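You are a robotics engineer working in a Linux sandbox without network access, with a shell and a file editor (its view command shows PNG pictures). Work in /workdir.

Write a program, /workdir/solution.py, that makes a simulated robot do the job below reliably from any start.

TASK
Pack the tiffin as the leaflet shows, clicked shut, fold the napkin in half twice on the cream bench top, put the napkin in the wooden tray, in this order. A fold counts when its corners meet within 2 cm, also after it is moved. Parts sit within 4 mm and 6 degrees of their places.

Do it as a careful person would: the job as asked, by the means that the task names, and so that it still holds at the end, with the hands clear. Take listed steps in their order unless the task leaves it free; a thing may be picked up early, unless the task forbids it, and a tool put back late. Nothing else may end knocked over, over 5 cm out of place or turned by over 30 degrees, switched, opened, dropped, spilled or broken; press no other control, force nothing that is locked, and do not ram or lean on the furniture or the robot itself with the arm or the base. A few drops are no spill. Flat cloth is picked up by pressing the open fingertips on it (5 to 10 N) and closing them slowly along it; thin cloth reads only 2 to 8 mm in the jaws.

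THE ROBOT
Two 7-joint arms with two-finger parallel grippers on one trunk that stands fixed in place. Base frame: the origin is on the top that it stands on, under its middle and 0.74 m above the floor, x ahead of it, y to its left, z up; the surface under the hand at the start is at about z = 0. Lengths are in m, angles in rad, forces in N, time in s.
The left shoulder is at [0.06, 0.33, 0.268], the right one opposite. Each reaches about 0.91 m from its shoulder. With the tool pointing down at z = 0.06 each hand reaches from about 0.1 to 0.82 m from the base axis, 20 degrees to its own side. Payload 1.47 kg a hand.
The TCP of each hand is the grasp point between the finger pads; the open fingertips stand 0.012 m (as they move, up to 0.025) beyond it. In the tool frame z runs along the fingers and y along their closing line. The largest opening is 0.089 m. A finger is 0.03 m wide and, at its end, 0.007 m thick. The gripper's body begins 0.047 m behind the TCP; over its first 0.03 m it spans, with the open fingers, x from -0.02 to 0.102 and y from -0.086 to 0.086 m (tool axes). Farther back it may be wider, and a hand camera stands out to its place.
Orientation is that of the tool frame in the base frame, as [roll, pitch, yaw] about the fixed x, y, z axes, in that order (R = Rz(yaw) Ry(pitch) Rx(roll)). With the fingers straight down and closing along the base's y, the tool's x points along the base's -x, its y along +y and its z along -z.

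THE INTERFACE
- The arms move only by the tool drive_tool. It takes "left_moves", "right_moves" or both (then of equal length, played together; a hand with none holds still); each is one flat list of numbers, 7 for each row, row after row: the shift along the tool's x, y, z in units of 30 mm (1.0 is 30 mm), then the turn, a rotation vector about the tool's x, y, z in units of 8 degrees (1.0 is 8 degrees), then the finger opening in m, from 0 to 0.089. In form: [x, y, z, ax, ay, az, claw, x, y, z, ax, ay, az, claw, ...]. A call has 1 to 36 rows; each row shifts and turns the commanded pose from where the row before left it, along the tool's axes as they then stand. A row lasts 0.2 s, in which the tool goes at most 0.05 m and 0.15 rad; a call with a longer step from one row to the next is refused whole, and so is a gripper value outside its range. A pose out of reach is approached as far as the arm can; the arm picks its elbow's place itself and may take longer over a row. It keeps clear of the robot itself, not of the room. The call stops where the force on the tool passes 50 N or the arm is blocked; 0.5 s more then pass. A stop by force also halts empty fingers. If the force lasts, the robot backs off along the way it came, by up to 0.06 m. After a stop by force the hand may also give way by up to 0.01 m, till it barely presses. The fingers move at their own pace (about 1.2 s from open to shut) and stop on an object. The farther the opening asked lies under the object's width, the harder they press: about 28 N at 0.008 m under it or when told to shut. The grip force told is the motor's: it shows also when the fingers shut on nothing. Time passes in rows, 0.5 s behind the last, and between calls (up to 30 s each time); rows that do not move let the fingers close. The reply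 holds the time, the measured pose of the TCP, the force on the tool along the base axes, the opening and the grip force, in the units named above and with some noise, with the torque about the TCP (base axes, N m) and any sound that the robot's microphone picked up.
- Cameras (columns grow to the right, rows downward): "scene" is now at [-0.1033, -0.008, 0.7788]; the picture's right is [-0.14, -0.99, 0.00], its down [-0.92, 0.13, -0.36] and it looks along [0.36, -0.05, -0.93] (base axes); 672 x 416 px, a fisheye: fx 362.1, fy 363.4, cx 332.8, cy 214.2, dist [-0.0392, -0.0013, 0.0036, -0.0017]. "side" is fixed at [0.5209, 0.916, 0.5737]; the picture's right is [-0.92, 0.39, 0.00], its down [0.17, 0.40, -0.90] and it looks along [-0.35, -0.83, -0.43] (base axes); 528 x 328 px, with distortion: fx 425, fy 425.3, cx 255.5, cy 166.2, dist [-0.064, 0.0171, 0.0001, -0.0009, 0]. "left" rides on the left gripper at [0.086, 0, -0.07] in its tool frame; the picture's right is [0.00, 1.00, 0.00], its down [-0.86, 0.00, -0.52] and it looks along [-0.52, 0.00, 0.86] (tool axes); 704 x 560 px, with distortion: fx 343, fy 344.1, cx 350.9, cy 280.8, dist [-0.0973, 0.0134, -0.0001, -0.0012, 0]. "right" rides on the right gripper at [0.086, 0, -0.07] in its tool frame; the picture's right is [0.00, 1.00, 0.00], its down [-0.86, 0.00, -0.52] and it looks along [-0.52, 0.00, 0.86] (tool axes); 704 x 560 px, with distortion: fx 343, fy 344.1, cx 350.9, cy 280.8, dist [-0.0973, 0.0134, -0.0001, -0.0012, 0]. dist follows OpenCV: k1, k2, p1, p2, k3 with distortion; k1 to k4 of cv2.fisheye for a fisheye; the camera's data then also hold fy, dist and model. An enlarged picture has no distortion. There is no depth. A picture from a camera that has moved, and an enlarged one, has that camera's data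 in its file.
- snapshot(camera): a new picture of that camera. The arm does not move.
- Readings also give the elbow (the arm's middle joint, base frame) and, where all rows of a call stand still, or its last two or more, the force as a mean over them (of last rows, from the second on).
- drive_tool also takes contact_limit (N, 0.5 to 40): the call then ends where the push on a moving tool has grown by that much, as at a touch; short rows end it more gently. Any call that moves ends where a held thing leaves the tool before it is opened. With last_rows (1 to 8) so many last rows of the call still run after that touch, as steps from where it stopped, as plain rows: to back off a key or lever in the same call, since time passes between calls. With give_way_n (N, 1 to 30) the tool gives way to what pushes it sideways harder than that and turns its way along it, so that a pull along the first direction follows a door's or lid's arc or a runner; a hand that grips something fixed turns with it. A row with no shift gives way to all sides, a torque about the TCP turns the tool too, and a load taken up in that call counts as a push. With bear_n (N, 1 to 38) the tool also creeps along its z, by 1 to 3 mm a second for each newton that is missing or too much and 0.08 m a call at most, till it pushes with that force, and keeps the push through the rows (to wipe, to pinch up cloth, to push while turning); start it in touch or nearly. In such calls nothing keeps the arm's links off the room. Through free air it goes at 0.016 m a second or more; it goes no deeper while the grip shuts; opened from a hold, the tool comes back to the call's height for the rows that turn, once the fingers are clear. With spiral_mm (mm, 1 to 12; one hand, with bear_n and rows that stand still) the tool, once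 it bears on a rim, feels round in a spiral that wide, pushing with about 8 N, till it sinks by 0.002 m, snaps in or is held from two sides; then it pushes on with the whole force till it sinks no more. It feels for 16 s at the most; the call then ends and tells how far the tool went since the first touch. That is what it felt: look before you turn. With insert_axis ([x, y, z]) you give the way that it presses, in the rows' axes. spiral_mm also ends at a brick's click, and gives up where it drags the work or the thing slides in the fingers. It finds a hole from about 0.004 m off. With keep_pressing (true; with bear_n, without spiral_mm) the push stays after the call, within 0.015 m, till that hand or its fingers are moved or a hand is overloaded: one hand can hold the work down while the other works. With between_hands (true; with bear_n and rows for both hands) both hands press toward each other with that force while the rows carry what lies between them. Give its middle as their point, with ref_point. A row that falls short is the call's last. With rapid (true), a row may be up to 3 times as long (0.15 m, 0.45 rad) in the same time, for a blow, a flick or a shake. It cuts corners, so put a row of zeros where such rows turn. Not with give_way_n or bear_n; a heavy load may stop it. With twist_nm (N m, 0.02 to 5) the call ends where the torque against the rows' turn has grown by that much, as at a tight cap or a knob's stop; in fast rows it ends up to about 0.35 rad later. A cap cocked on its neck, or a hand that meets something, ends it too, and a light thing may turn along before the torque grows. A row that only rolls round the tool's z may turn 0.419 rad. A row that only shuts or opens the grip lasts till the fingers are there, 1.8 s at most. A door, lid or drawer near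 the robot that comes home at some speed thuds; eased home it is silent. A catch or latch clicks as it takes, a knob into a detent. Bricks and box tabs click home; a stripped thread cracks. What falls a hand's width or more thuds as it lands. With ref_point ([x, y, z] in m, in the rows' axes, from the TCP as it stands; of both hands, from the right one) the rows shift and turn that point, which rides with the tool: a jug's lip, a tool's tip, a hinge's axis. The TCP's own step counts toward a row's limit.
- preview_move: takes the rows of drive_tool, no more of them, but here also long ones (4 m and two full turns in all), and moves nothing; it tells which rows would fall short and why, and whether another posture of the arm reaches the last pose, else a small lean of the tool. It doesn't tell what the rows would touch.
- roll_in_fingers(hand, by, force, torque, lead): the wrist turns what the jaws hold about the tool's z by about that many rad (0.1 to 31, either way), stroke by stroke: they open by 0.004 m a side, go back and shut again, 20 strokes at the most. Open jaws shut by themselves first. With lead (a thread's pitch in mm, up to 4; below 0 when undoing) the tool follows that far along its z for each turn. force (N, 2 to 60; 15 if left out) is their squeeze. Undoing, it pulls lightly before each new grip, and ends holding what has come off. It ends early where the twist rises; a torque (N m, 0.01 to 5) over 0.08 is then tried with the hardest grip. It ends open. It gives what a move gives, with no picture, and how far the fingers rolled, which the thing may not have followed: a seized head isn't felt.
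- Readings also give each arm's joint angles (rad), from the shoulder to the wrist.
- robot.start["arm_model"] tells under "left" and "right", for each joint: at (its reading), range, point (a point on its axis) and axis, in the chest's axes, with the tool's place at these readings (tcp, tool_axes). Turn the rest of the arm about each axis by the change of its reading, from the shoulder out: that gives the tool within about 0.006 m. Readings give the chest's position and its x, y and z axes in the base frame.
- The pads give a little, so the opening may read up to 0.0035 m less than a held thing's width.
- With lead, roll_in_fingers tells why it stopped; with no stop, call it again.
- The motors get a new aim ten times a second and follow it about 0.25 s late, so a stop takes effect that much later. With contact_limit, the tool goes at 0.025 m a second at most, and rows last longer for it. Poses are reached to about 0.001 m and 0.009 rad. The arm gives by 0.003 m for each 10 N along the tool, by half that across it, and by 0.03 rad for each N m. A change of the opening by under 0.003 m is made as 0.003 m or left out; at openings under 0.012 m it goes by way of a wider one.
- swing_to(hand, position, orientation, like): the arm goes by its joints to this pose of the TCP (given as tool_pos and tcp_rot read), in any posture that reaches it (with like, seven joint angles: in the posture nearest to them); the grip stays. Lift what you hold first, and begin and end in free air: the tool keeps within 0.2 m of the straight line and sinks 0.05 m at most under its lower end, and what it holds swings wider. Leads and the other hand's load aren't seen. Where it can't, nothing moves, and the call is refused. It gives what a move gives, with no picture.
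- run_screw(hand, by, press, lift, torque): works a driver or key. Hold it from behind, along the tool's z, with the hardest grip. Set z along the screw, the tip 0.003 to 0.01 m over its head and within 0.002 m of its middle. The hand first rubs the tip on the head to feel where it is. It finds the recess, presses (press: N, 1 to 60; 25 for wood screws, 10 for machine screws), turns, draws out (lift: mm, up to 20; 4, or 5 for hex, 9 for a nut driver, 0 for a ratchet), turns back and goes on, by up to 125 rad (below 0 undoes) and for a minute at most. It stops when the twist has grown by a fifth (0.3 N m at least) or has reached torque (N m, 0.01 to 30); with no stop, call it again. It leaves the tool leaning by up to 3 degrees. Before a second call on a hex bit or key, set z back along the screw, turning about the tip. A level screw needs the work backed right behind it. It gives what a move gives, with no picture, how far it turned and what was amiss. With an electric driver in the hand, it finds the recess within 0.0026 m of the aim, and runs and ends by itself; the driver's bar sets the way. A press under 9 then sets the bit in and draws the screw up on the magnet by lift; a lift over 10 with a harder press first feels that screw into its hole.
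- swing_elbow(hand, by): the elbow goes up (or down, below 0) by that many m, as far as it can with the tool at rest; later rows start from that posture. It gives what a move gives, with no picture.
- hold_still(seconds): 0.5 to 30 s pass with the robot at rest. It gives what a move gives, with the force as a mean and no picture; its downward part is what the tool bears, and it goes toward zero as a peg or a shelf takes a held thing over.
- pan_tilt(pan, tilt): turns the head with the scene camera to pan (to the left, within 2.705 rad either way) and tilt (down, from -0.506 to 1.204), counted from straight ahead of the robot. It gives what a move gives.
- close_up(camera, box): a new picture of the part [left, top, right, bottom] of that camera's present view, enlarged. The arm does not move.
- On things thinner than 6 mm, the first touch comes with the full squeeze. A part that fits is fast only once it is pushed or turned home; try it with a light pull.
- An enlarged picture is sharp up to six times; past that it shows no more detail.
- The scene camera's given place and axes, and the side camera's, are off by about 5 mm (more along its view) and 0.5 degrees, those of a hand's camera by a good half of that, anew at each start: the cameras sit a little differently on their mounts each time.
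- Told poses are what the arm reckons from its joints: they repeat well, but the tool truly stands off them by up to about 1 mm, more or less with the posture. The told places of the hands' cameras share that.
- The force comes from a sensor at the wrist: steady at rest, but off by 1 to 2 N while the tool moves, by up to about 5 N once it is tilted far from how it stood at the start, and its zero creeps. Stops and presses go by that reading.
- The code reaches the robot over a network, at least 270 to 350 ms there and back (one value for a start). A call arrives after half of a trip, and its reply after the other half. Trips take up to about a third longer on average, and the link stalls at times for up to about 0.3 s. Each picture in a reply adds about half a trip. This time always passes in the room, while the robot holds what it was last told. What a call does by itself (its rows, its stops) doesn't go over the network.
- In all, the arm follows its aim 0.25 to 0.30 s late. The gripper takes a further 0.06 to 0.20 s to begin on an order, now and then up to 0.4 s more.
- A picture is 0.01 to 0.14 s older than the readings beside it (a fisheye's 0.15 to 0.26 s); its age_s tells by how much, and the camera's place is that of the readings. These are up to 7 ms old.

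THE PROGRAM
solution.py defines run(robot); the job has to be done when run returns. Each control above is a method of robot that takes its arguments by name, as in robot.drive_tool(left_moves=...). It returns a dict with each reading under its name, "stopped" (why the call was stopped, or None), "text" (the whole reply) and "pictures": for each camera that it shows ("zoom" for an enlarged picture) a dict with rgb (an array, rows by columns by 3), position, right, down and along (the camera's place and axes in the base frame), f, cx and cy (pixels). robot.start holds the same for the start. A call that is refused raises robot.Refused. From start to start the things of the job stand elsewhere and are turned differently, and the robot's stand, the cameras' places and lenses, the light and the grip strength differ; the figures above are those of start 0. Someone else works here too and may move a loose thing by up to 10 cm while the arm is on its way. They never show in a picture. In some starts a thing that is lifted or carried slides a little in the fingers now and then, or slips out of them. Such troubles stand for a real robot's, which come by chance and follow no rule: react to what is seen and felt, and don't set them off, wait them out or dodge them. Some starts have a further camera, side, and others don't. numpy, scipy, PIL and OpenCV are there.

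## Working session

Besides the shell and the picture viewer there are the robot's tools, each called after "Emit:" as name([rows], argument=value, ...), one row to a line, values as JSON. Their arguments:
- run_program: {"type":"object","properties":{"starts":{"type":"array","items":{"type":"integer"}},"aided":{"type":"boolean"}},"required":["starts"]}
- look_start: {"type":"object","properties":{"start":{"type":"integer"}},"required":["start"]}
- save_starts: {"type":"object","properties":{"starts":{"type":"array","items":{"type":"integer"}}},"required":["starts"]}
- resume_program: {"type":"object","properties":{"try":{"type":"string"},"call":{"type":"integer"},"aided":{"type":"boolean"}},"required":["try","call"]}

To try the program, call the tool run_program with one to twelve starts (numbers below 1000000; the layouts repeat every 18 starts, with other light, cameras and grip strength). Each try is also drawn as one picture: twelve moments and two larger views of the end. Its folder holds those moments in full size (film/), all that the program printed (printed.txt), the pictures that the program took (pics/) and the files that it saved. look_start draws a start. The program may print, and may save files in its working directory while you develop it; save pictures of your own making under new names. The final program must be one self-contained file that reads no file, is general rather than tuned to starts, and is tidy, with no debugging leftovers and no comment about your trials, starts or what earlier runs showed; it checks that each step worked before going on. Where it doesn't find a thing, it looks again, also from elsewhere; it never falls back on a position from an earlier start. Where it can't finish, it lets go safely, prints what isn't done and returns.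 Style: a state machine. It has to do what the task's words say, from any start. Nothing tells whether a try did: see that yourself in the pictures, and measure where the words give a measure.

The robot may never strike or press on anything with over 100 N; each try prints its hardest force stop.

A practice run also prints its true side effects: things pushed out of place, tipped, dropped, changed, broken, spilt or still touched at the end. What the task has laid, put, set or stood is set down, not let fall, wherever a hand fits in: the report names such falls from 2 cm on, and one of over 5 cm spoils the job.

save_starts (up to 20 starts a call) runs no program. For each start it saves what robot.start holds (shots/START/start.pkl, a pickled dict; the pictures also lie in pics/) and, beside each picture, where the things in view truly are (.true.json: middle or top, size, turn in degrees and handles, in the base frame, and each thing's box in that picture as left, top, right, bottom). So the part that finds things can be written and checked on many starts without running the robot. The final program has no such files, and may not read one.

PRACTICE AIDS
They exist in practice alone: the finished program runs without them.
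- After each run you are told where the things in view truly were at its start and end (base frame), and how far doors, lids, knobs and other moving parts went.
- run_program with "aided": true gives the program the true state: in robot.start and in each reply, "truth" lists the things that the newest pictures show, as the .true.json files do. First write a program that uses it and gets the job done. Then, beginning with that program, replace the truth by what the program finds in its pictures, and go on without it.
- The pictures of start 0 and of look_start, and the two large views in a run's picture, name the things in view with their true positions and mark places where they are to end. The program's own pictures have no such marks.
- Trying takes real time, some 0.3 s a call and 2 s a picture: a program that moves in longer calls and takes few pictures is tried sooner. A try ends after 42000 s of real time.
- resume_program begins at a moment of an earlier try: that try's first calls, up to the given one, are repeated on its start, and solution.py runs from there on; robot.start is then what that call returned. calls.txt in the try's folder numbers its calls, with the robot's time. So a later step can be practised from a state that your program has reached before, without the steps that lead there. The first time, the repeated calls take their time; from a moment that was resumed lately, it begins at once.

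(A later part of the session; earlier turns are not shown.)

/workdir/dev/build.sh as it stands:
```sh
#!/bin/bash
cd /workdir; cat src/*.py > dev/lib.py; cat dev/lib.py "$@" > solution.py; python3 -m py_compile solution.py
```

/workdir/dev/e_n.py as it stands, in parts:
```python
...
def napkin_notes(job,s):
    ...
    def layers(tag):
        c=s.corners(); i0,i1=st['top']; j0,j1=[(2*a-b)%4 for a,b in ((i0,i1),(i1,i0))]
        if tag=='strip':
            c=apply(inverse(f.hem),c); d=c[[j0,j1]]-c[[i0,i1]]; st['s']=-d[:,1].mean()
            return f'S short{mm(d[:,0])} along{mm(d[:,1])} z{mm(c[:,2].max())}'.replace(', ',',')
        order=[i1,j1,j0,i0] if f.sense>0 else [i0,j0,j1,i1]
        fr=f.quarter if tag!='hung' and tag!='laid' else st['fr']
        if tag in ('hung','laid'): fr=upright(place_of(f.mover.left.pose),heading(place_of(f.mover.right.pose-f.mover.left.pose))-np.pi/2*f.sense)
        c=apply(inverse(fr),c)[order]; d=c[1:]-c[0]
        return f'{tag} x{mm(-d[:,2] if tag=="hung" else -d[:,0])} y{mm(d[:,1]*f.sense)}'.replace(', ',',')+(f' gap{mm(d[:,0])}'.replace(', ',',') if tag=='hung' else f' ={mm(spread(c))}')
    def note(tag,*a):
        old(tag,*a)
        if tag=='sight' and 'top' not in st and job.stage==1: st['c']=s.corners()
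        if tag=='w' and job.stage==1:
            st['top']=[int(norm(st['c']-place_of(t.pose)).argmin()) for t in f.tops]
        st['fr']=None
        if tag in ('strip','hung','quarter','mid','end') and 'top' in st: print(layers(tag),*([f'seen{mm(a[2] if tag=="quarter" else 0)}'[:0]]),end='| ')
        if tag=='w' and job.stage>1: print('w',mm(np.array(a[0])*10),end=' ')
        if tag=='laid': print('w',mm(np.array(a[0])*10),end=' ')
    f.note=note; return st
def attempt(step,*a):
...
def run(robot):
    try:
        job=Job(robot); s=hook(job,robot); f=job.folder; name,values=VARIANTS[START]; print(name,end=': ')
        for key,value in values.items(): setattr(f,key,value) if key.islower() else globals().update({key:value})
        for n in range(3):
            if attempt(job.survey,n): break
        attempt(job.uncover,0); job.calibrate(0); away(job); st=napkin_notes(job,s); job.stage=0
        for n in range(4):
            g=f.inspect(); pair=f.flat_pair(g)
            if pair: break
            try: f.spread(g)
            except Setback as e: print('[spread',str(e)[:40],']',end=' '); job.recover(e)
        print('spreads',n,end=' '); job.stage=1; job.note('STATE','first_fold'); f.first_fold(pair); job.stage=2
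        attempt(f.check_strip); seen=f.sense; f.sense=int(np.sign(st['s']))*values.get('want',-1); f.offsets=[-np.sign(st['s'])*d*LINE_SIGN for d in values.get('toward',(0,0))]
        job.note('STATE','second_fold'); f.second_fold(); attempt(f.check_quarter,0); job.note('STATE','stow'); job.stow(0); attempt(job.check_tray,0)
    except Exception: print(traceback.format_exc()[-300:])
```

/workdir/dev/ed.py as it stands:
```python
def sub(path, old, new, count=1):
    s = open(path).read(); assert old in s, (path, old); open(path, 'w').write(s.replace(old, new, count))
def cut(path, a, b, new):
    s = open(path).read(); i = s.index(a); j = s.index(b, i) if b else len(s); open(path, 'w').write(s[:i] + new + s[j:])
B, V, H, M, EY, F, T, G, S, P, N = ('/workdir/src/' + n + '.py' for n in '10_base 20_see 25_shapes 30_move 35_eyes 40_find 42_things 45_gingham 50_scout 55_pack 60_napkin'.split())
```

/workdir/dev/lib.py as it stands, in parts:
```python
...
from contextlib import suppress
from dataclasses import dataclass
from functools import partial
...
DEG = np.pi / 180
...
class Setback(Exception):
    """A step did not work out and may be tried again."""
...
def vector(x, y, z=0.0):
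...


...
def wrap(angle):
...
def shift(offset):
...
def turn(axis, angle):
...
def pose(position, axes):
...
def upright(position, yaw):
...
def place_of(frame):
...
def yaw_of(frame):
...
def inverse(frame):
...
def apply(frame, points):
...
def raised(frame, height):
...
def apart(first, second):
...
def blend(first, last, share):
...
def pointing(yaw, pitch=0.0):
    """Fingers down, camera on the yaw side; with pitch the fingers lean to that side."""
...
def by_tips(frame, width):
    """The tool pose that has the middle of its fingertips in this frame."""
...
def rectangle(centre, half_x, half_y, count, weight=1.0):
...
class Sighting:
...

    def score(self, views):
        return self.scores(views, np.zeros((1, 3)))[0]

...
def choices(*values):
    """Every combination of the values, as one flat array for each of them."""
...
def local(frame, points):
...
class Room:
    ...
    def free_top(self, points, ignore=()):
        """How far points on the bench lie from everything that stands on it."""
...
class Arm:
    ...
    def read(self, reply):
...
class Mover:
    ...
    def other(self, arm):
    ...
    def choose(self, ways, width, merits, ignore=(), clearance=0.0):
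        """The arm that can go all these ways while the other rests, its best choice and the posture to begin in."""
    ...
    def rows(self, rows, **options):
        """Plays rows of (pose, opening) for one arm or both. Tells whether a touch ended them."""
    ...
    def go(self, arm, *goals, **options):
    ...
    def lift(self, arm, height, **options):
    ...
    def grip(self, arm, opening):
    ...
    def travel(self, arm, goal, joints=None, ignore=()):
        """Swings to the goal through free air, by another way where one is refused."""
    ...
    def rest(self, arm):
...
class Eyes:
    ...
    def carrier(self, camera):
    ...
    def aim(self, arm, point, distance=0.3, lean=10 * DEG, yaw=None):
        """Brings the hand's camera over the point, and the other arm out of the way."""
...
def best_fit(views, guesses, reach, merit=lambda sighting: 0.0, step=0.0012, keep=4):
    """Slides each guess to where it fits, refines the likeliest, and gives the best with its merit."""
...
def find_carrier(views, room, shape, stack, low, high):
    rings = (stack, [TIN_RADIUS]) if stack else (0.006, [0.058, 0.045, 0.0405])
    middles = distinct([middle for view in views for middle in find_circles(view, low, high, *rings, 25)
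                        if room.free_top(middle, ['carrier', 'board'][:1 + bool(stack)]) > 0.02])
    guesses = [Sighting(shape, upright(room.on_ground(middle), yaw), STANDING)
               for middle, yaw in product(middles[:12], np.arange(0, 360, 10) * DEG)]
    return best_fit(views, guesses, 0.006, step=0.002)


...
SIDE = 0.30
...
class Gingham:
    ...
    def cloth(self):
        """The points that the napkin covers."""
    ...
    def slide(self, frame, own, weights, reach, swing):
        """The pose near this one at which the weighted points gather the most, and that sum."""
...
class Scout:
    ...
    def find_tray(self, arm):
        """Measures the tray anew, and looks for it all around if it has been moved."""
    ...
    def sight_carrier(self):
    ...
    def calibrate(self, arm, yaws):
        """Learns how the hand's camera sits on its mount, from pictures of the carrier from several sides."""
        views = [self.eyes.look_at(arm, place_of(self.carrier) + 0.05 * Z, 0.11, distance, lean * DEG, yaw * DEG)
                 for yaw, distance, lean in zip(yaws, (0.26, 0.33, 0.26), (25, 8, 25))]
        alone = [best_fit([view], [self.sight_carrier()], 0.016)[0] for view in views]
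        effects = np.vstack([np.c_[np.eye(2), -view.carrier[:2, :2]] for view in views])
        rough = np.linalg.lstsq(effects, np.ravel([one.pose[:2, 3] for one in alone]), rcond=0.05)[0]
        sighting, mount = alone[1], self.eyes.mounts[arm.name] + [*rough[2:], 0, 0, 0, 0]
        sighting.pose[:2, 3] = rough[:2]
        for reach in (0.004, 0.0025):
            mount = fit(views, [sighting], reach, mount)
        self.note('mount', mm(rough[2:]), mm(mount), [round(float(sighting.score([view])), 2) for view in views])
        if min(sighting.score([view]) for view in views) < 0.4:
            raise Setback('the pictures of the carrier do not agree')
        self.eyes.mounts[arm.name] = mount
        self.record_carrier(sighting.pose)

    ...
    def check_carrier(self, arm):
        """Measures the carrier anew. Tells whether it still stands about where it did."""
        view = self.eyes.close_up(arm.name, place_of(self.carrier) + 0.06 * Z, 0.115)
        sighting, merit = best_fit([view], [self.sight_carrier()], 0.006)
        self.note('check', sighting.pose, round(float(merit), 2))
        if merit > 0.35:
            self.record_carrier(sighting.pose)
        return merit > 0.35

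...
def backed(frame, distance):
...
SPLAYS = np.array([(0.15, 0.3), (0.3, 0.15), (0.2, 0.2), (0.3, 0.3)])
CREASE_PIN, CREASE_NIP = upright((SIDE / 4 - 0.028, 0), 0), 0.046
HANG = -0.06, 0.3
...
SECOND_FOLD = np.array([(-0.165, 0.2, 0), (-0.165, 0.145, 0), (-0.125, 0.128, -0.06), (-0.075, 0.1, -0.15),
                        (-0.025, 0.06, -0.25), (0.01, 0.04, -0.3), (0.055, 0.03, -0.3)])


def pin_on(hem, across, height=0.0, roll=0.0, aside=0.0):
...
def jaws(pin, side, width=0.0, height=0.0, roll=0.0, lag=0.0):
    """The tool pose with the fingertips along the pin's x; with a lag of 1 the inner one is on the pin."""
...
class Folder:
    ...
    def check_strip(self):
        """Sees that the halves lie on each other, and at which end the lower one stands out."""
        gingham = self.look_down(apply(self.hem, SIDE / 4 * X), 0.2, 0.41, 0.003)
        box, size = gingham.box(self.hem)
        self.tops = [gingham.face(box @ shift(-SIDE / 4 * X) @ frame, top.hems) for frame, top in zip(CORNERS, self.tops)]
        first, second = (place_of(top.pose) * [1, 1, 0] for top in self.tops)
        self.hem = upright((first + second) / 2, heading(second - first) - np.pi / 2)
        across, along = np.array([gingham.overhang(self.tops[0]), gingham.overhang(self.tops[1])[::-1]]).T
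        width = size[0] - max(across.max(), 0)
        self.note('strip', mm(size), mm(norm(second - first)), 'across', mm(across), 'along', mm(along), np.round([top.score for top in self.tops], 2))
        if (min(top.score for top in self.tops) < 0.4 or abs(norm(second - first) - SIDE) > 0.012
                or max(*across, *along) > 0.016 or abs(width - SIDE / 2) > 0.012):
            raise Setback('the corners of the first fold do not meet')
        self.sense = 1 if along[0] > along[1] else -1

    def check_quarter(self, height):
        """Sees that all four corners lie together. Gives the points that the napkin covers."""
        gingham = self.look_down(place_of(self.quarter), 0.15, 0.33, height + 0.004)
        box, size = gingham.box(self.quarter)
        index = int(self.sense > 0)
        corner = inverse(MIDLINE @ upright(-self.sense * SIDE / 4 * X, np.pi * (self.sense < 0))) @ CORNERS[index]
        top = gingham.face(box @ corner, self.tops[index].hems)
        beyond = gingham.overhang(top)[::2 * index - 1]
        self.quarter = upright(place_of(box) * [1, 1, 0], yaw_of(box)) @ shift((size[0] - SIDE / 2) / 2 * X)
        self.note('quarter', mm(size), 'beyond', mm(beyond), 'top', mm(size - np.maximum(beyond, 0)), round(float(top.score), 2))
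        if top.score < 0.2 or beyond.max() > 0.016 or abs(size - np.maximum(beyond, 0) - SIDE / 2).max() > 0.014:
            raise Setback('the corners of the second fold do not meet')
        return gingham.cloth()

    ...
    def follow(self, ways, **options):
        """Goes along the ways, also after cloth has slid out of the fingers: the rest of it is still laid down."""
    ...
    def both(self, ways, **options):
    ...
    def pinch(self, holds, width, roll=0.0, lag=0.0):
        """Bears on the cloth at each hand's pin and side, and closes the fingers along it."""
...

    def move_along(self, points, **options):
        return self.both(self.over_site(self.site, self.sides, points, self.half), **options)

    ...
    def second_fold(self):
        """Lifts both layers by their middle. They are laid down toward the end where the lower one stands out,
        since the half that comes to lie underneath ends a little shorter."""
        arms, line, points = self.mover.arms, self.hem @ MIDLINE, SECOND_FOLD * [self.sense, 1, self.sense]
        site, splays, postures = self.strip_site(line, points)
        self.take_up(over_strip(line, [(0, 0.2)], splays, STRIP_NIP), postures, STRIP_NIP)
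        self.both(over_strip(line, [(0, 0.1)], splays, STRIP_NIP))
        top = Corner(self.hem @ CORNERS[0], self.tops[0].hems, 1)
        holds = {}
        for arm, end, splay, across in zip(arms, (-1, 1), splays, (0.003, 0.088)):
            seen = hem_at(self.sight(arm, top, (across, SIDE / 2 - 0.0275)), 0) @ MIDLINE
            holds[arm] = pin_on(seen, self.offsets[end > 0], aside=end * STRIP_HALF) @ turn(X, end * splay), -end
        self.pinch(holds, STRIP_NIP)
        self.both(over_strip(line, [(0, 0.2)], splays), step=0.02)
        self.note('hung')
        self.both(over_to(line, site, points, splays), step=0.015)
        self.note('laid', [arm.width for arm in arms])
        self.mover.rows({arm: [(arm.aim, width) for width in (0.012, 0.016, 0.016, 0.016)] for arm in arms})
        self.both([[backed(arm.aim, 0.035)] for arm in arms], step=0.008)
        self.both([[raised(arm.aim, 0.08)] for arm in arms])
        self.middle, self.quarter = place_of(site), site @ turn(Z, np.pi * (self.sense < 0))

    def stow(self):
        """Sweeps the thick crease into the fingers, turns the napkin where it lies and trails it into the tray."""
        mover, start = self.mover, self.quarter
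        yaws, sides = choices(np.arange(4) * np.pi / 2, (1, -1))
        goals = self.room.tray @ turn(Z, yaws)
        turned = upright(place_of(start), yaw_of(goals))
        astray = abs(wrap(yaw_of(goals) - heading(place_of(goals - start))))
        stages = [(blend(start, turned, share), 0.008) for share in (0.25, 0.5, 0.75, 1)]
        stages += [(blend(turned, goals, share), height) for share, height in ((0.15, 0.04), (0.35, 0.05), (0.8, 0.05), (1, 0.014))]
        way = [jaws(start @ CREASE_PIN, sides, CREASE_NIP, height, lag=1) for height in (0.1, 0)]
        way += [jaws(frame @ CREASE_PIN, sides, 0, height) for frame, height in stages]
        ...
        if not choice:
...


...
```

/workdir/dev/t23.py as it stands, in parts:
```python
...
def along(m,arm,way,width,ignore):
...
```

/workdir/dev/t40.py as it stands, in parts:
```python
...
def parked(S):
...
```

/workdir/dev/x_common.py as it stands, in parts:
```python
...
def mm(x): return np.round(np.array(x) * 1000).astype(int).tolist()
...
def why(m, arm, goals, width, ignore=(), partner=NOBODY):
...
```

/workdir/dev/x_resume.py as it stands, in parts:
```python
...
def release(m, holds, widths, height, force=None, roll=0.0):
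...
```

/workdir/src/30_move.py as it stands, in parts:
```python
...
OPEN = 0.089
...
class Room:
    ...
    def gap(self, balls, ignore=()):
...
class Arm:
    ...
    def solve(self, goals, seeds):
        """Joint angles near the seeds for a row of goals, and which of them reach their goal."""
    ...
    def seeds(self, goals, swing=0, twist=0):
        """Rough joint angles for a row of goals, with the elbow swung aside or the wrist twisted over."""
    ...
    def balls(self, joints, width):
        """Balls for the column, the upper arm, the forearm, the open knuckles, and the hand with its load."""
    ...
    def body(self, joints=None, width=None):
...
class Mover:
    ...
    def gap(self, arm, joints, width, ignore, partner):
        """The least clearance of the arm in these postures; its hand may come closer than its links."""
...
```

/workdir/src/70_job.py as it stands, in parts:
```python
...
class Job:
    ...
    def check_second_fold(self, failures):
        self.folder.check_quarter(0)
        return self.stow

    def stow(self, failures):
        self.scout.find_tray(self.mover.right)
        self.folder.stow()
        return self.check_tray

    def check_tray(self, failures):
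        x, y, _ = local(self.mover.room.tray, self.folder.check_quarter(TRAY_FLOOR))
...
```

```bash
cd /workdir; PYTHONPATH=dev python3 - <<'EOF'
from ed import *
J='src/70_job.py'
s=open(N).read()
a=s.index("    def stow(self):")
s=s[:a]+'''    def slide(self, goals, merits):
        """Presses on the folded napkin's middle, turns it where it lies and slides it to the best of these places."""
        mover, start = self.mover, upright(place_of(self.quarter) * [1, 1, 0] + goals[0, 2, 3] * Z, yaw_of(self.quarter))
        which, yaws = choices(range(len(goals)), np.arange(0, 360, 30) * DEG)
        turned = upright(place_of(start), yaw_of(goals[which]))
        frames = [raised(start, 0.1), start, *(blend(start, turned, share) for share in (0.5, 1)), goals[which]]
        way = [by_tips(raised(frame, 0.003) @ pointing(yaws), 0.05) for frame in (*frames, raised(frames[-1], 0.1))]
        choice = mover.choose([way], 0.05, merits[which])
        if not choice:
            raise Setback('there is no way to slide the napkin')
        arm, best, posture = choice
        above, down, *onward, _ = (frames[best] for frames in way)
        self.note('slide', arm.name, mm(place_of(goals[which[best]] - start)), round(wrap(yaw_of(goals[which[best]]) - yaw_of(start)) / DEG))
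        mover.rest(mover.other(arm))
        mover.grip(arm, 0.05)
        mover.travel(arm, above, posture)
        mover.go(arm, raised(down, 0.03), raised(down, 0.008), step=0.018)
        mover.rows({arm: [(arm.aim, 0.05)] * 10}, bear_n=4, keep_pressing=True)
        self.quarter = goals[which[best]]
        self.middle = place_of(self.quarter)
        for goal in onward:
            mover.go(arm, raised(goal, arm.aim[2, 3] - goal[2, 3]), step=0.012, bear_n=4, keep_pressing=True)
        mover.lift(arm, 0.1)

    def face_tray(self):
        """Slides the folded napkin beside the tray, with its thick crease toward it."""
        yaws, distances, asides = choices(np.arange(4) * np.pi / 2, (0.235, 0.25, 0.27), (0, 0.01, -0.01, 0.025, -0.025))
        goals = self.room.tray @ turn(Z, yaws) @ shift(vector(-distances, asides))
        outline = rectangle(0 * Z, SIDE / 4, SIDE / 4, 12)[:, :3]
        room = np.minimum(self.room.free_top(apply(goals, outline)).min(1), 0.015)
        self.slide(goals, room - 0.1 * distances - 0.1 * abs(asides) - apart(goals[:, :], self.quarter) * (apart(goals, self.quarter) > 0.0) * 0.05)

    def stow(self, depth):
        """Sweeps the thick crease into the fingers and trails the napkin over the rim into the tray."""
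        mover, start = self.mover, self.quarter
        pin = upright((SIDE / 4 - depth, 0), 0)
        goal = self.room.tray @ turn(Z, np.round(wrap(yaw_of(start) - yaw_of(self.room.tray)) / (np.pi / 2)) * np.pi / 2)
        sides, leans = choices((1, -1), (0.3, 0.15, 0))
        way = [jaws(start @ pin, sides, CREASE_NIP, height, lag=1) for height in (0.1, 0)]
        way += [jaws(blend(start, goal @ shift(0.008 * X), share) @ pin, sides, 0, height, leans * lean)
                for share, height, lean in TO_TRAY]
        choice = mover.choose([way + [backed(way[-1], 0.035)]], CREASE_NIP, 0.05 * leans)
        if not choice:
            raise Setback('there is no way to the tray')
        arm, best, posture = choice
        self.note('stow', arm.name, sides[best], leans[best])
        mover.rest(mover.other(arm))
        mover.grip(arm, CREASE_NIP)
        mover.travel(arm, way[0][best], posture)
        self.pinch({arm: (start @ pin, sides[best])}, CREASE_NIP, 2 * DEG, 1)
        self.note('mid')
        self.middle, self.quarter = place_of(goal), goal
        self.follow({arm: [some[best] for some in way[2:]]}, step=0.012)
        self.note('end')
        self.release([arm])
'''
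s=s.replace('''        self.mover.rows({arm: [(arm.aim, width) for width in (0.012, 0.016, 0.016, 0.016)] for arm in arms})
        self.both([[backed(arm.aim, 0.035)] for arm in arms], step=0.008)
        self.both([[raised(arm.aim, 0.08)] for arm in arms])
''','''        self.release(arms)
''')
s=s.replace('''    def move_along(self''','''    def release(self, arms):
        """Lets the crease drop out of the fingers."""
        self.mover.rows({arm: [(arm.aim, width) for width in (0.012, 0.016, 0.016, 0.016)] for arm in arms})
        self.follow({arm: [backed(arm.aim, 0.035)] for arm in arms}, step=0.008)
        self.follow({arm: [raised(arm.aim, 0.08)] for arm in arms})

    def move_along(self''')
s=s.replace("CREASE_PIN, CREASE_NIP = upright((SIDE / 4 - 0.028, 0), 0), 0.046","CREASE_DEPTH, CREASE_NIP = 0.017, 0.035")
s=s.replace('''(0.055, 0.03, -0.3)])
''','''(0.055, 0.03, -0.3)])
TO_TRAY = [(0, 0.008, 0), (0.15, 0.04, 0.5), (0.35, 0.05, 1), (0.8, 0.05, 1), (1, 0.03, 1)]    # share of the way first
''')
s=s.replace("- apart(goals[:, :], self.quarter) * (apart(goals, self.quarter) > 0.0) * 0.05)","- 0.05 * apart(goals, self.quarter))")
s=s.replace("self.sense = 1 if along[0] > along[1] else -1","self.sense = 1 if along[1] > along[0] + 0.004 else -1")
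s=s.replace('''They are laid down toward the end where the lower one stands out,
        since the half that comes to lie underneath ends a little shorter."""''','''The end where the lower one stands out comes to lie on top."""''')
s=s.replace('''        self.quarter = upright(place_of(box) * [1, 1, 0], yaw_of(box)) @ shift((size[0] - SIDE / 2) / 2 * X)
''','''        x, y, _ = local(box, gingham.cloth())
        crease = np.sort(np.r_[x[abs(y) < 0.025], [0] * 8])[-8]
        self.quarter = upright(place_of(box) * [1, 1, 0], yaw_of(box)) @ shift((crease - SIDE / 4) * X)
''')
open(N,'w').write(s)
sub(J,'''        self.folder.check_quarter(0)
        return self.stow

    def stow(self, failures):
        self.scout.find_tray(self.mover.right)
        self.folder.stow()
''','''        self.folder.check_quarter(0)
        return self.stow

    def stow(self, failures):
        self.scout.find_tray(self.mover.right)
        self.folder.face_tray()
        self.folder.check_quarter(0)
        self.folder.stow(CREASE_DEPTH + 0.002 * failures)
''')
sub(F,'''    return best_fit(views, guesses, 0.006, step=0.002)''','''    rough, merit = best_fit(views, guesses, 0.006, step=0.002)
    return best_fit(views, rough.fan(8), 0.006) if rough else (rough, merit)''')
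sub(V,'''    def score(self, views):''','''    def fan(self, degrees):
        """Sightings like this one, turned by up to so much either way."""
        return [replace(self, pose=self.pose @ turn(Z, yaw * DEG)) for yaw in range(-degrees, degrees + 1, 2)]

    def score(self, views):''')
sub(B,'import dataclass','import dataclass, replace')
sub(S,'''        alone = [best_fit([view], [self.sight_carrier()], 0.016)[0] for view in views]''','''        alone = [best_fit([view], self.sight_carrier().fan(6), 0.016)[0] for view in views]''')
sub(S,'''        sighting.pose[:2, 3] = rough[:2]
        for reach in (0.004, 0.0025):''','''        sighting.pose = upright((*rough[:2], self.carrier[2, 3]), yaw_of(self.carrier) + np.median(turns))
        for reach in (0.006, 0.004, 0.0025):''')
sub(S,'''        sighting, mount = alone[1], self''','''        turns = [yaw_of(inverse(self.carrier) @ one.pose) for one in alone]
        sighting, mount = alone[1], self''')
sub(S,'''        sighting, merit = best_fit([view], [self.sight_carrier()], 0.006)
        self.note('check',''','''        sighting, merit = best_fit([view], self.sight_carrier().fan(4), 0.006)
        self.note('check',''')
s=open('dev/e_n.py').read()
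s=s.replace("seen=f.sense; f.sense=int(np.sign(st['s']))*values.get('want',-1);","print('sense',f.sense,end=' '); f.sense=f.sense or -1;")
s=s.replace("job.note('STATE','stow'); job.stow(0); attempt(job.check_tray,0)","job.note('STATE','stow'); job.scout.find_tray(job.mover.right); f.face_tray(); attempt(f.check_quarter,0); job.note('STATE','stow'); f.stow(CREASE_DEPTH); attempt(job.check_tray,0)")
s=s.replace("tag in ('strip','hung','quarter','mid','end')","tag in ('strip','hung','quarter','mid')").replace("        if tag=='laid': print('w',mm(np.array(a[0])*10),end=' ')\n","")
s=s.replace("""(f' gap{mm(d[:,0])}'.replace(', ',',') if tag=='hung' else""","""('' if tag=='hung' else""")
open('dev/e_n.py','w').write(s)
EOF
cat > dev/v1.py <<'EOF'
LINE_SIGN=-1
VARIANTS={s:('',{}) for s in range(100)}
EOF
dev/build.sh dev/x_common.py dev/x_job.py dev/e_n.py dev/v1.py; cat dev/fake.py | head -50; sed -n 1,25p dev/t40.py
```

```text
# kinematic stand-in for the robot: python3 fake.py START [RUN] runs ../solution.py's run() without physics
import sys, pickle, glob, json, os, time, numpy as np
from scipy.spatial.transform import Rotation
S = int(sys.argv[1]); os.makedirs(f'/tmp/fk/{int(sys.argv[2]) if len(sys.argv) > 2 else 0:03d}_start{S}', exist_ok=True)
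os.chdir(f'/tmp/fk/{int(sys.argv[2]) if len(sys.argv) > 2 else 0:03d}_start{S}')
G = {}; exec(compile(open('/workdir/solution.py').read(), 'solution.py', 'exec'), G)
class Fake:
    class Refused(Exception): pass
    def __init__(self, edits={}):
        self.start = pickle.load(open(f'/workdir/shots/{S % 18}/start.pkl', 'rb')); self.pics = self.start['pictures']; t = {}
        for f in glob.glob(f'/workdir/shots/{S % 18}/pics/*.true.json'):
            for k in json.load(open(f))['things']: t[k['name']] = k
        for n, d in edits.items(): t[n].update(d)
        self.start['truth'] = self.truth = list(t.values()); self.arms = {n: G['Arm'](n, self.start) for n in ('left', 'right')}; self.t = 0; self.n = 0
    def reply(self, stopped=None, pics={}):
        r = dict(stopped=stopped, text='', pictures=pics, time_s=self.t, truth=self.truth); self.n += 1
        for n, a in self.arms.items():
            r.update({n + '_tool_pos': a.aim[:3, 3].tolist(), n + '_tcp_rot': Rotation.from_matrix(a.aim[:3, :3]).as_euler('xyz').tolist(), n + '_joint angles': a.joints.tolist(), n + '_force': [0, 0, 0], n + '_torque': [0, 0, 0], n + '_grip_width': max(a.opening, 0.002)})
        return r
    def drive_tool(self, **k):
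        for n, a in self.arms.items():
            for row in np.reshape(k.get(n + '_moves', []), (-1, 7)):
                if np.linalg.norm(row[:3]) * 0.03 > 0.05 or np.linalg.norm(row[3:6]) * 8 * np.pi / 180 > 0.15 or not 0 <= row[6] <= 0.089: raise self.Refused(f'row {row}')
                a.aim = a.aim @ G['shift'](row[:3] * 0.03) @ G['spin'](row[3:6] * 8 * np.pi / 180); a.opening = row[6]
                j, ok = a.solve(a.aim[None], a.joints[None]); a.joints = j[0]; self.t += 0.2
                if not ok[0]: print('[fake: IK miss]', n, end=' ')
        return self.reply('force on the tool changed' if 'contact_limit' in k else None)
    def swing_to(self, hand, position, orientation, like):
        a = self.arms[hand]; a.aim = G['pose'](position, Rotation.from_euler('xyz', orientation).as_matrix()); a.joints = np.array(like); self.t += 3
        return self.reply()
    def snapshot(self, camera): return self.reply(pics={camera: self.pics[camera]})
    def close_up(self, camera, box): return self.reply(pics={'zoom': self.pics[camera]})
    def __getattr__(self, name): return lambda **k: self.reply()
rb = Fake(eval(sys.argv[3]) if len(sys.argv) > 3 else {}); t0 = time.time(); G['run'](rb); print(f'\n[fake: {rb.n} calls, {rb.t:.0f} s robot, {time.time() - t0:.0f} s cpu]')
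# offline: plan fold 1 and fold 2 in every layout, tiffin parked
from t20 import *
def parked(S):
    m,k,p,t=world(S)
    for part in PARTS: k.forget(part); k.seated[part.name]=shift(part.seat)
    k.record_carrier(m.room.board@upright(vector(0.07,0.04,BOARD_TOP),np.pi))
    f=Folder(m,None); f.note=lambda *a: print(*a,end=' | ')
    return m,k,f,t
class Stop(Exception): pass
def stop(*a,**k): raise Stop
if __name__=='__main__':
  for S in map(int,sys.argv[1:]):
    m,k,f,t=parked(S); t0=time.time()
    print(S,'tray',mm(m.room.tray[:2,3]),round(yaw_of(m.room.tray)/DEG),'board',mm(m.room.board[:2,3]),'leaf',mm(m.room.leaflet[:2,3]),end=' ')
    sites=[f.best_site(sides,FIRST_FOLD) for sides in SIDES]
    site,merit=max(sites,key=lambda s:s[1]); print('site1',mm(site[:2,3]),round(yaw_of(site)/DEG),np.round([s[1] for s in sites],3),end=' || ')
    f.hem=site; f.take_up=stop
    for f.sense in (1,-1):
        try: f.second_fold()
        except Stop: pass
        except Setback as e: print(f.sense,'NO ROOM',end=' | ')
    print(f'{time.time()-t0:.0f}s',flush=True)
```

```bash
cd /workdir; cat > dev/t43.py <<'EOF'
from t40 import *
for S in map(int,sys.argv[1:]):
    m,k,f,t=parked(S); m.rest=stop; print(S,end=' ')
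    for yaw in (0,np.pi):
        f.quarter=upright((0.31,m.room.tray[1,3]+0.36),yaw)
        try: f.face_tray()
        except Stop: pass
        except Setback as e: print(e,end=' ')
    f.quarter=m.room.tray@turn(Z,np.round(wrap(-np.pi/2-yaw_of(m.room.tray))/(np.pi/2))*np.pi/2)@shift(-0.235*X)
    try: f.stow(CREASE_DEPTH)
    except Stop: pass
    except Setback as e: print(e,end=' ')
    print()
EOF
cd dev; python3 t43.py 0 1 2 5 6 7 10 11 15 17 2>&1 | cut -c1-170
```

```text
0 slide left [46, -129, 0] -101 | slide left [46, -129, 0] 79 | stow right 1 0.15 | 
1 slide left [-18, -126, 0] -84 | slide left [-18, -126, 0] 96 | stow right 1 0.15 | 
2 slide left [1, -125, 0] -88 | slide left [1, -125, 0] 92 | stow left 1 0.15 | 
5 slide left [8, -125, 0] -88 | slide left [8, -125, 0] 92 | stow left -1 0.15 | 
6 slide left [-11, -92, 0] -93 | slide left [-11, -92, 0] 87 | stow right 1 0.15 | 
7 slide left [22, -125, 0] -90 | slide left [22, -125, 0] 90 | stow left 1 0.0 | 
10 slide left [-27, -126, 0] -84 | slide left [-27, -126, 0] 96 | stow right 1 0.15 | 
11 slide left [-36, -127, 0] -82 | slide left [-36, -127, 0] 98 | there is no way to the tray 
15 slide left [-38, -129, 0] -80 | slide left [-38, -129, 0] 100 | stow left 1 0.15 | 
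17 slide left [-66, -126, 0] -85 | slide left [-66, -126, 0] 95 | stow left -1 0.3 | 
```

```bash
cd /workdir/dev; cat > t44.py <<'EOF'
from t40 import *
for S in map(int,sys.argv[1:]):
    m,k,f,t=parked(S); print(S,mm(m.room.tray[:2,3]),round(yaw_of(m.room.tray)/DEG),'right',m.room.right,'leaf',mm(m.room.leaflet[:2,3]))
    start=m.room.tray@turn(Z,np.round(wrap(-np.pi/2-yaw_of(m.room.tray))/(np.pi/2))*np.pi/2)@shift(-0.235*X); goal=start@shift(0.243*X); pin=upright((SIDE/4-0.017,0),0)
    for side in (1,-1):
      for lean in (0.3,0):
        way=[jaws(start@pin,side,CREASE_NIP,h,lag=1) for h in (0.1,0)]+[jaws(blend(start,goal,s)@pin,side,0,h,lean*l) for s,h,l in TO_TRAY]; way+=[backed(way[-1],0.035)]
        print('  ',side,lean,why(m,m.right,way,CREASE_NIP,partner=m.left.body(m.resting[m.left],OPEN)), mm([m.room.gap(m.right.balls(m.right.solve(w[None],m.right.seeds(w[None],0))[0][0],CREASE_NIP)[4]) for w in way]))
EOF
python3 t44.py 11 1 7 | cut -c1-200; sed -n '/^class Room/,/def on_ground/p' ../src/30_move.py
```

```text
11 [307, -456] -82 right -0.636 leaf [506, -99]
   1 0.3 ik@1/10 [ 0.1 -0.6 -0.   3.1 -0.   0.7  0. ],ik@2/10 [-0.4 -0.4  0.7  3.1  0.6  0.4 -0.4],ik@2/10 [ 0.6 -0.4 -0.7  3.1 -0.6  0.4  0.4] [82, 19, 40, 16, 34, 31, -17, -27]
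   1 0 ik@1/10 [ 0.1 -0.6 -0.   3.1 -0.   0.7  0. ],ik@2/10 [-0.4 -0.4  0.7  3.1  0.6  0.4 -0.4],ik@2/10 [ 0.6 -0.4 -0.7  3.1 -0.6  0.4  0.4] [82, 19, 40, 25, 28, 70, 18, 45]
   -1 0.3 ik@1/10 [ 0.4 -0.6 -0.3  3.1 -0.3  0.7 -3. ],ik@2/10 [-0.4 -0.4  0.8  3.1  0.7  0.5  2.7],ik@2/10 [ 0.7 -0.4 -0.8  3.1 -0.7  0.5 -2.7] [82, 16, 38, 16, 34, 31, -17, -27]
   -1 0 ik@1/10 [ 0.4 -0.6 -0.3  3.1 -0.3  0.7 -3. ],ik@2/10 [-0.4 -0.4  0.8  3.1  0.7  0.5  2.7],ik@2/10 [ 0.7 -0.4 -0.8  3.1 -0.7  0.5 -2.7] [82, 16, 38, 24, 28, 70, 18, 45]
1 [317, -454] -84 right -0.634 leaf [507, -180]
   1 0.3 hand-18@8/10,hand-18@8/10,links-27@8/10 [82, 19, 37, 16, 34, 31, -18, -28]
   1 0 ok [82, 19, 37, 19, 28, 70, 18, 44]
   -1 0.3 ik@6/10 [ 0.8 -1.3 -1.4  2.7 -1.   1.3 -3. ],hand-18@8/10,ik@6/10 [ 0.8 -1.3 -1.4  2.7 -1.   1.3 -3. ] [82, 19, 36, 16, 34, 31, -18, -28]
   -1 0 ok [82, 19, 36, 19, 28, 70, 18, 44]
7 [332, -260] -90 right -0.44 leaf [502, 68]
   1 0.3 links-17@5/10,hand-19@8/10,links-27@0/10 [82, 19, 36, 16, 34, 30, -19, -29]
   1 0 ok [82, 19, 36, 19, 28, 70, 18, 43]
   -1 0.3 ik@5/10 [ 1.  -0.3 -0.6  2.9  0.2  0.4 -3. ],ik@5/10 [ 0.9 -0.3 -0.6  2.9  0.3  0.4 -3. ],links-27@0/10 [82, 19, 36, 16, 34, 30, -19, -29]
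   -1 0 links-1@5/10,ik@7/10 [ 0.2 -0.4  0.   2.9  0.   0.6 -3. ],links-27@0/10 [82, 19, 36, 19, 28, 70, 18, 44]
class Room:
    """What the arms must keep clear of: the bench, upright tubes, the tray, the leaflet and the walls."""

    def __init__(self):
        self.tubes = {'stands': [tube((0, 0, 0.012), 0.056), tube((0.06, 0.33, 0.012), 0.065),
                                 tube((0.06, -0.33, 0.012), 0.065)]}
        self.leaflet = self.tray = self.board = None
        self.front, self.right = 0.62, -0.44

    def gaps(self, points, ignore=()):
        gaps = [self.front - points[..., 0], points[..., 1] - self.right]
        for x, y, top, outer, inner, foot in sum((self.tubes[name] for name in self.tubes if name not in ignore), []):
            away, z = np.hypot(points[..., 0] - x, points[..., 1] - y), points[..., 2]
            gaps.append(outside(np.maximum(away - outer, inner - away), np.maximum(z - top, foot - z)))
        if self.tray is not None and 'tray' not in ignore:
            x, y, z = local(self.tray, points)
            beyond = outside(abs(x) - TRAY_HALF, abs(y) - TRAY_HALF)
            gaps.append(outside(np.maximum(beyond, -beyond - TRAY_WALL), z - TRAY_TOP))
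        if self.leaflet is not None:
            x, y, z = local(self.leaflet, points)
            before = z * np.sin(LEAFLET_LEAN) - x * np.cos(LEAFLET_LEAN)
            gaps.append(np.max([before, abs(y) - LEAFLET_HALF, z - LEAFLET_TOP], axis=0))
        return np.min(gaps, axis=0)

    def gap(self, balls, ignore=()):
        over_bench = np.where(balls[..., 3] < 0.012, 1.0, balls[..., 2] - BOARD_TOP)
        return (np.minimum(self.gaps(balls[..., :3], ignore), over_bench) - balls[..., 3]).min(-1)

    def off_board(self, balls):
        """Whether all these balls keep out of the board."""
        x, y, z = local(self.board, balls[..., :3])
        beside = outside(abs(x) - BOARD_HALF[0], abs(y) - BOARD_HALF[1]) > balls[..., 3] + 0.002
        return (beside | (z > BOARD_TOP + balls[..., 3] - 0.001)).all(-1)

    def on_ground(self, point):
```

```bash
cd /workdir; PYTHONPATH=dev python3 - <<'EOF'
from ed import *
sub(N,'''        pin = upright((SIDE / 4 - depth, 0), 0)
''','''        sides, leans, splays = choices((1, -1), (0.3, 0.15, 0), (0, 0.1, -0.1, 0.2, -0.2, 0.3, -0.3))
        pin = upright((SIDE / 4 - depth, 0), 0) @ turn(X, splays)
''')
sub(N,'''        sides, leans = choices((1, -1), (0.3, 0.15, 0))
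''','')
sub(N,"CREASE_NIP, 0.05 * leans)","CREASE_NIP, 0.05 * leans - 0.4 * abs(splays))")
sub(N,"self.note('stow', arm.name, sides[best], leans[best])","self.note('stow', arm.name, sides[best], leans[best], splays[best])")
sub(N,"{arm: (start @ pin, sides[best])}","{arm: (start @ pin[best], sides[best])}")
EOF
dev/build.sh dev/x_common.py dev/x_job.py dev/e_n.py dev/v1.py; cd dev;  python3 t43.py 0 1 2 3 4 5 6 7 8 9 10 11 12 13 14 15 16 17 2>&1 | sed 's/slide.*| stow/stow/' | tr '\n' ' '
```

```text
0 stow right 1 0.15 0.0 |  1 stow right 1 0.15 0.0 |  2 stow left 1 0.15 0.0 |  3 stow left -1 0.15 0.0 |  4 stow right 1 0.15 0.0 |  5 stow left -1 0.15 0.0 |  6 stow right 1 0.15 0.0 |  7 stow left 1 0.0 0.0 |  8 stow left 1 0.15 0.0 |  9 stow left -1 0.0 0.0 |  10 stow right 1 0.15 0.0 |  11 stow right 1 0.15 -0.1 |  12 stow right 1 0.15 0.0 |  13 stow left -1 0.0 0.0 |  14 stow left -1 0.0 0.0 |  15 stow left 1 0.15 0.0 |  16 stow left 1 0.0 0.0 |  17 stow left -1 0.3 0.0 |  
```

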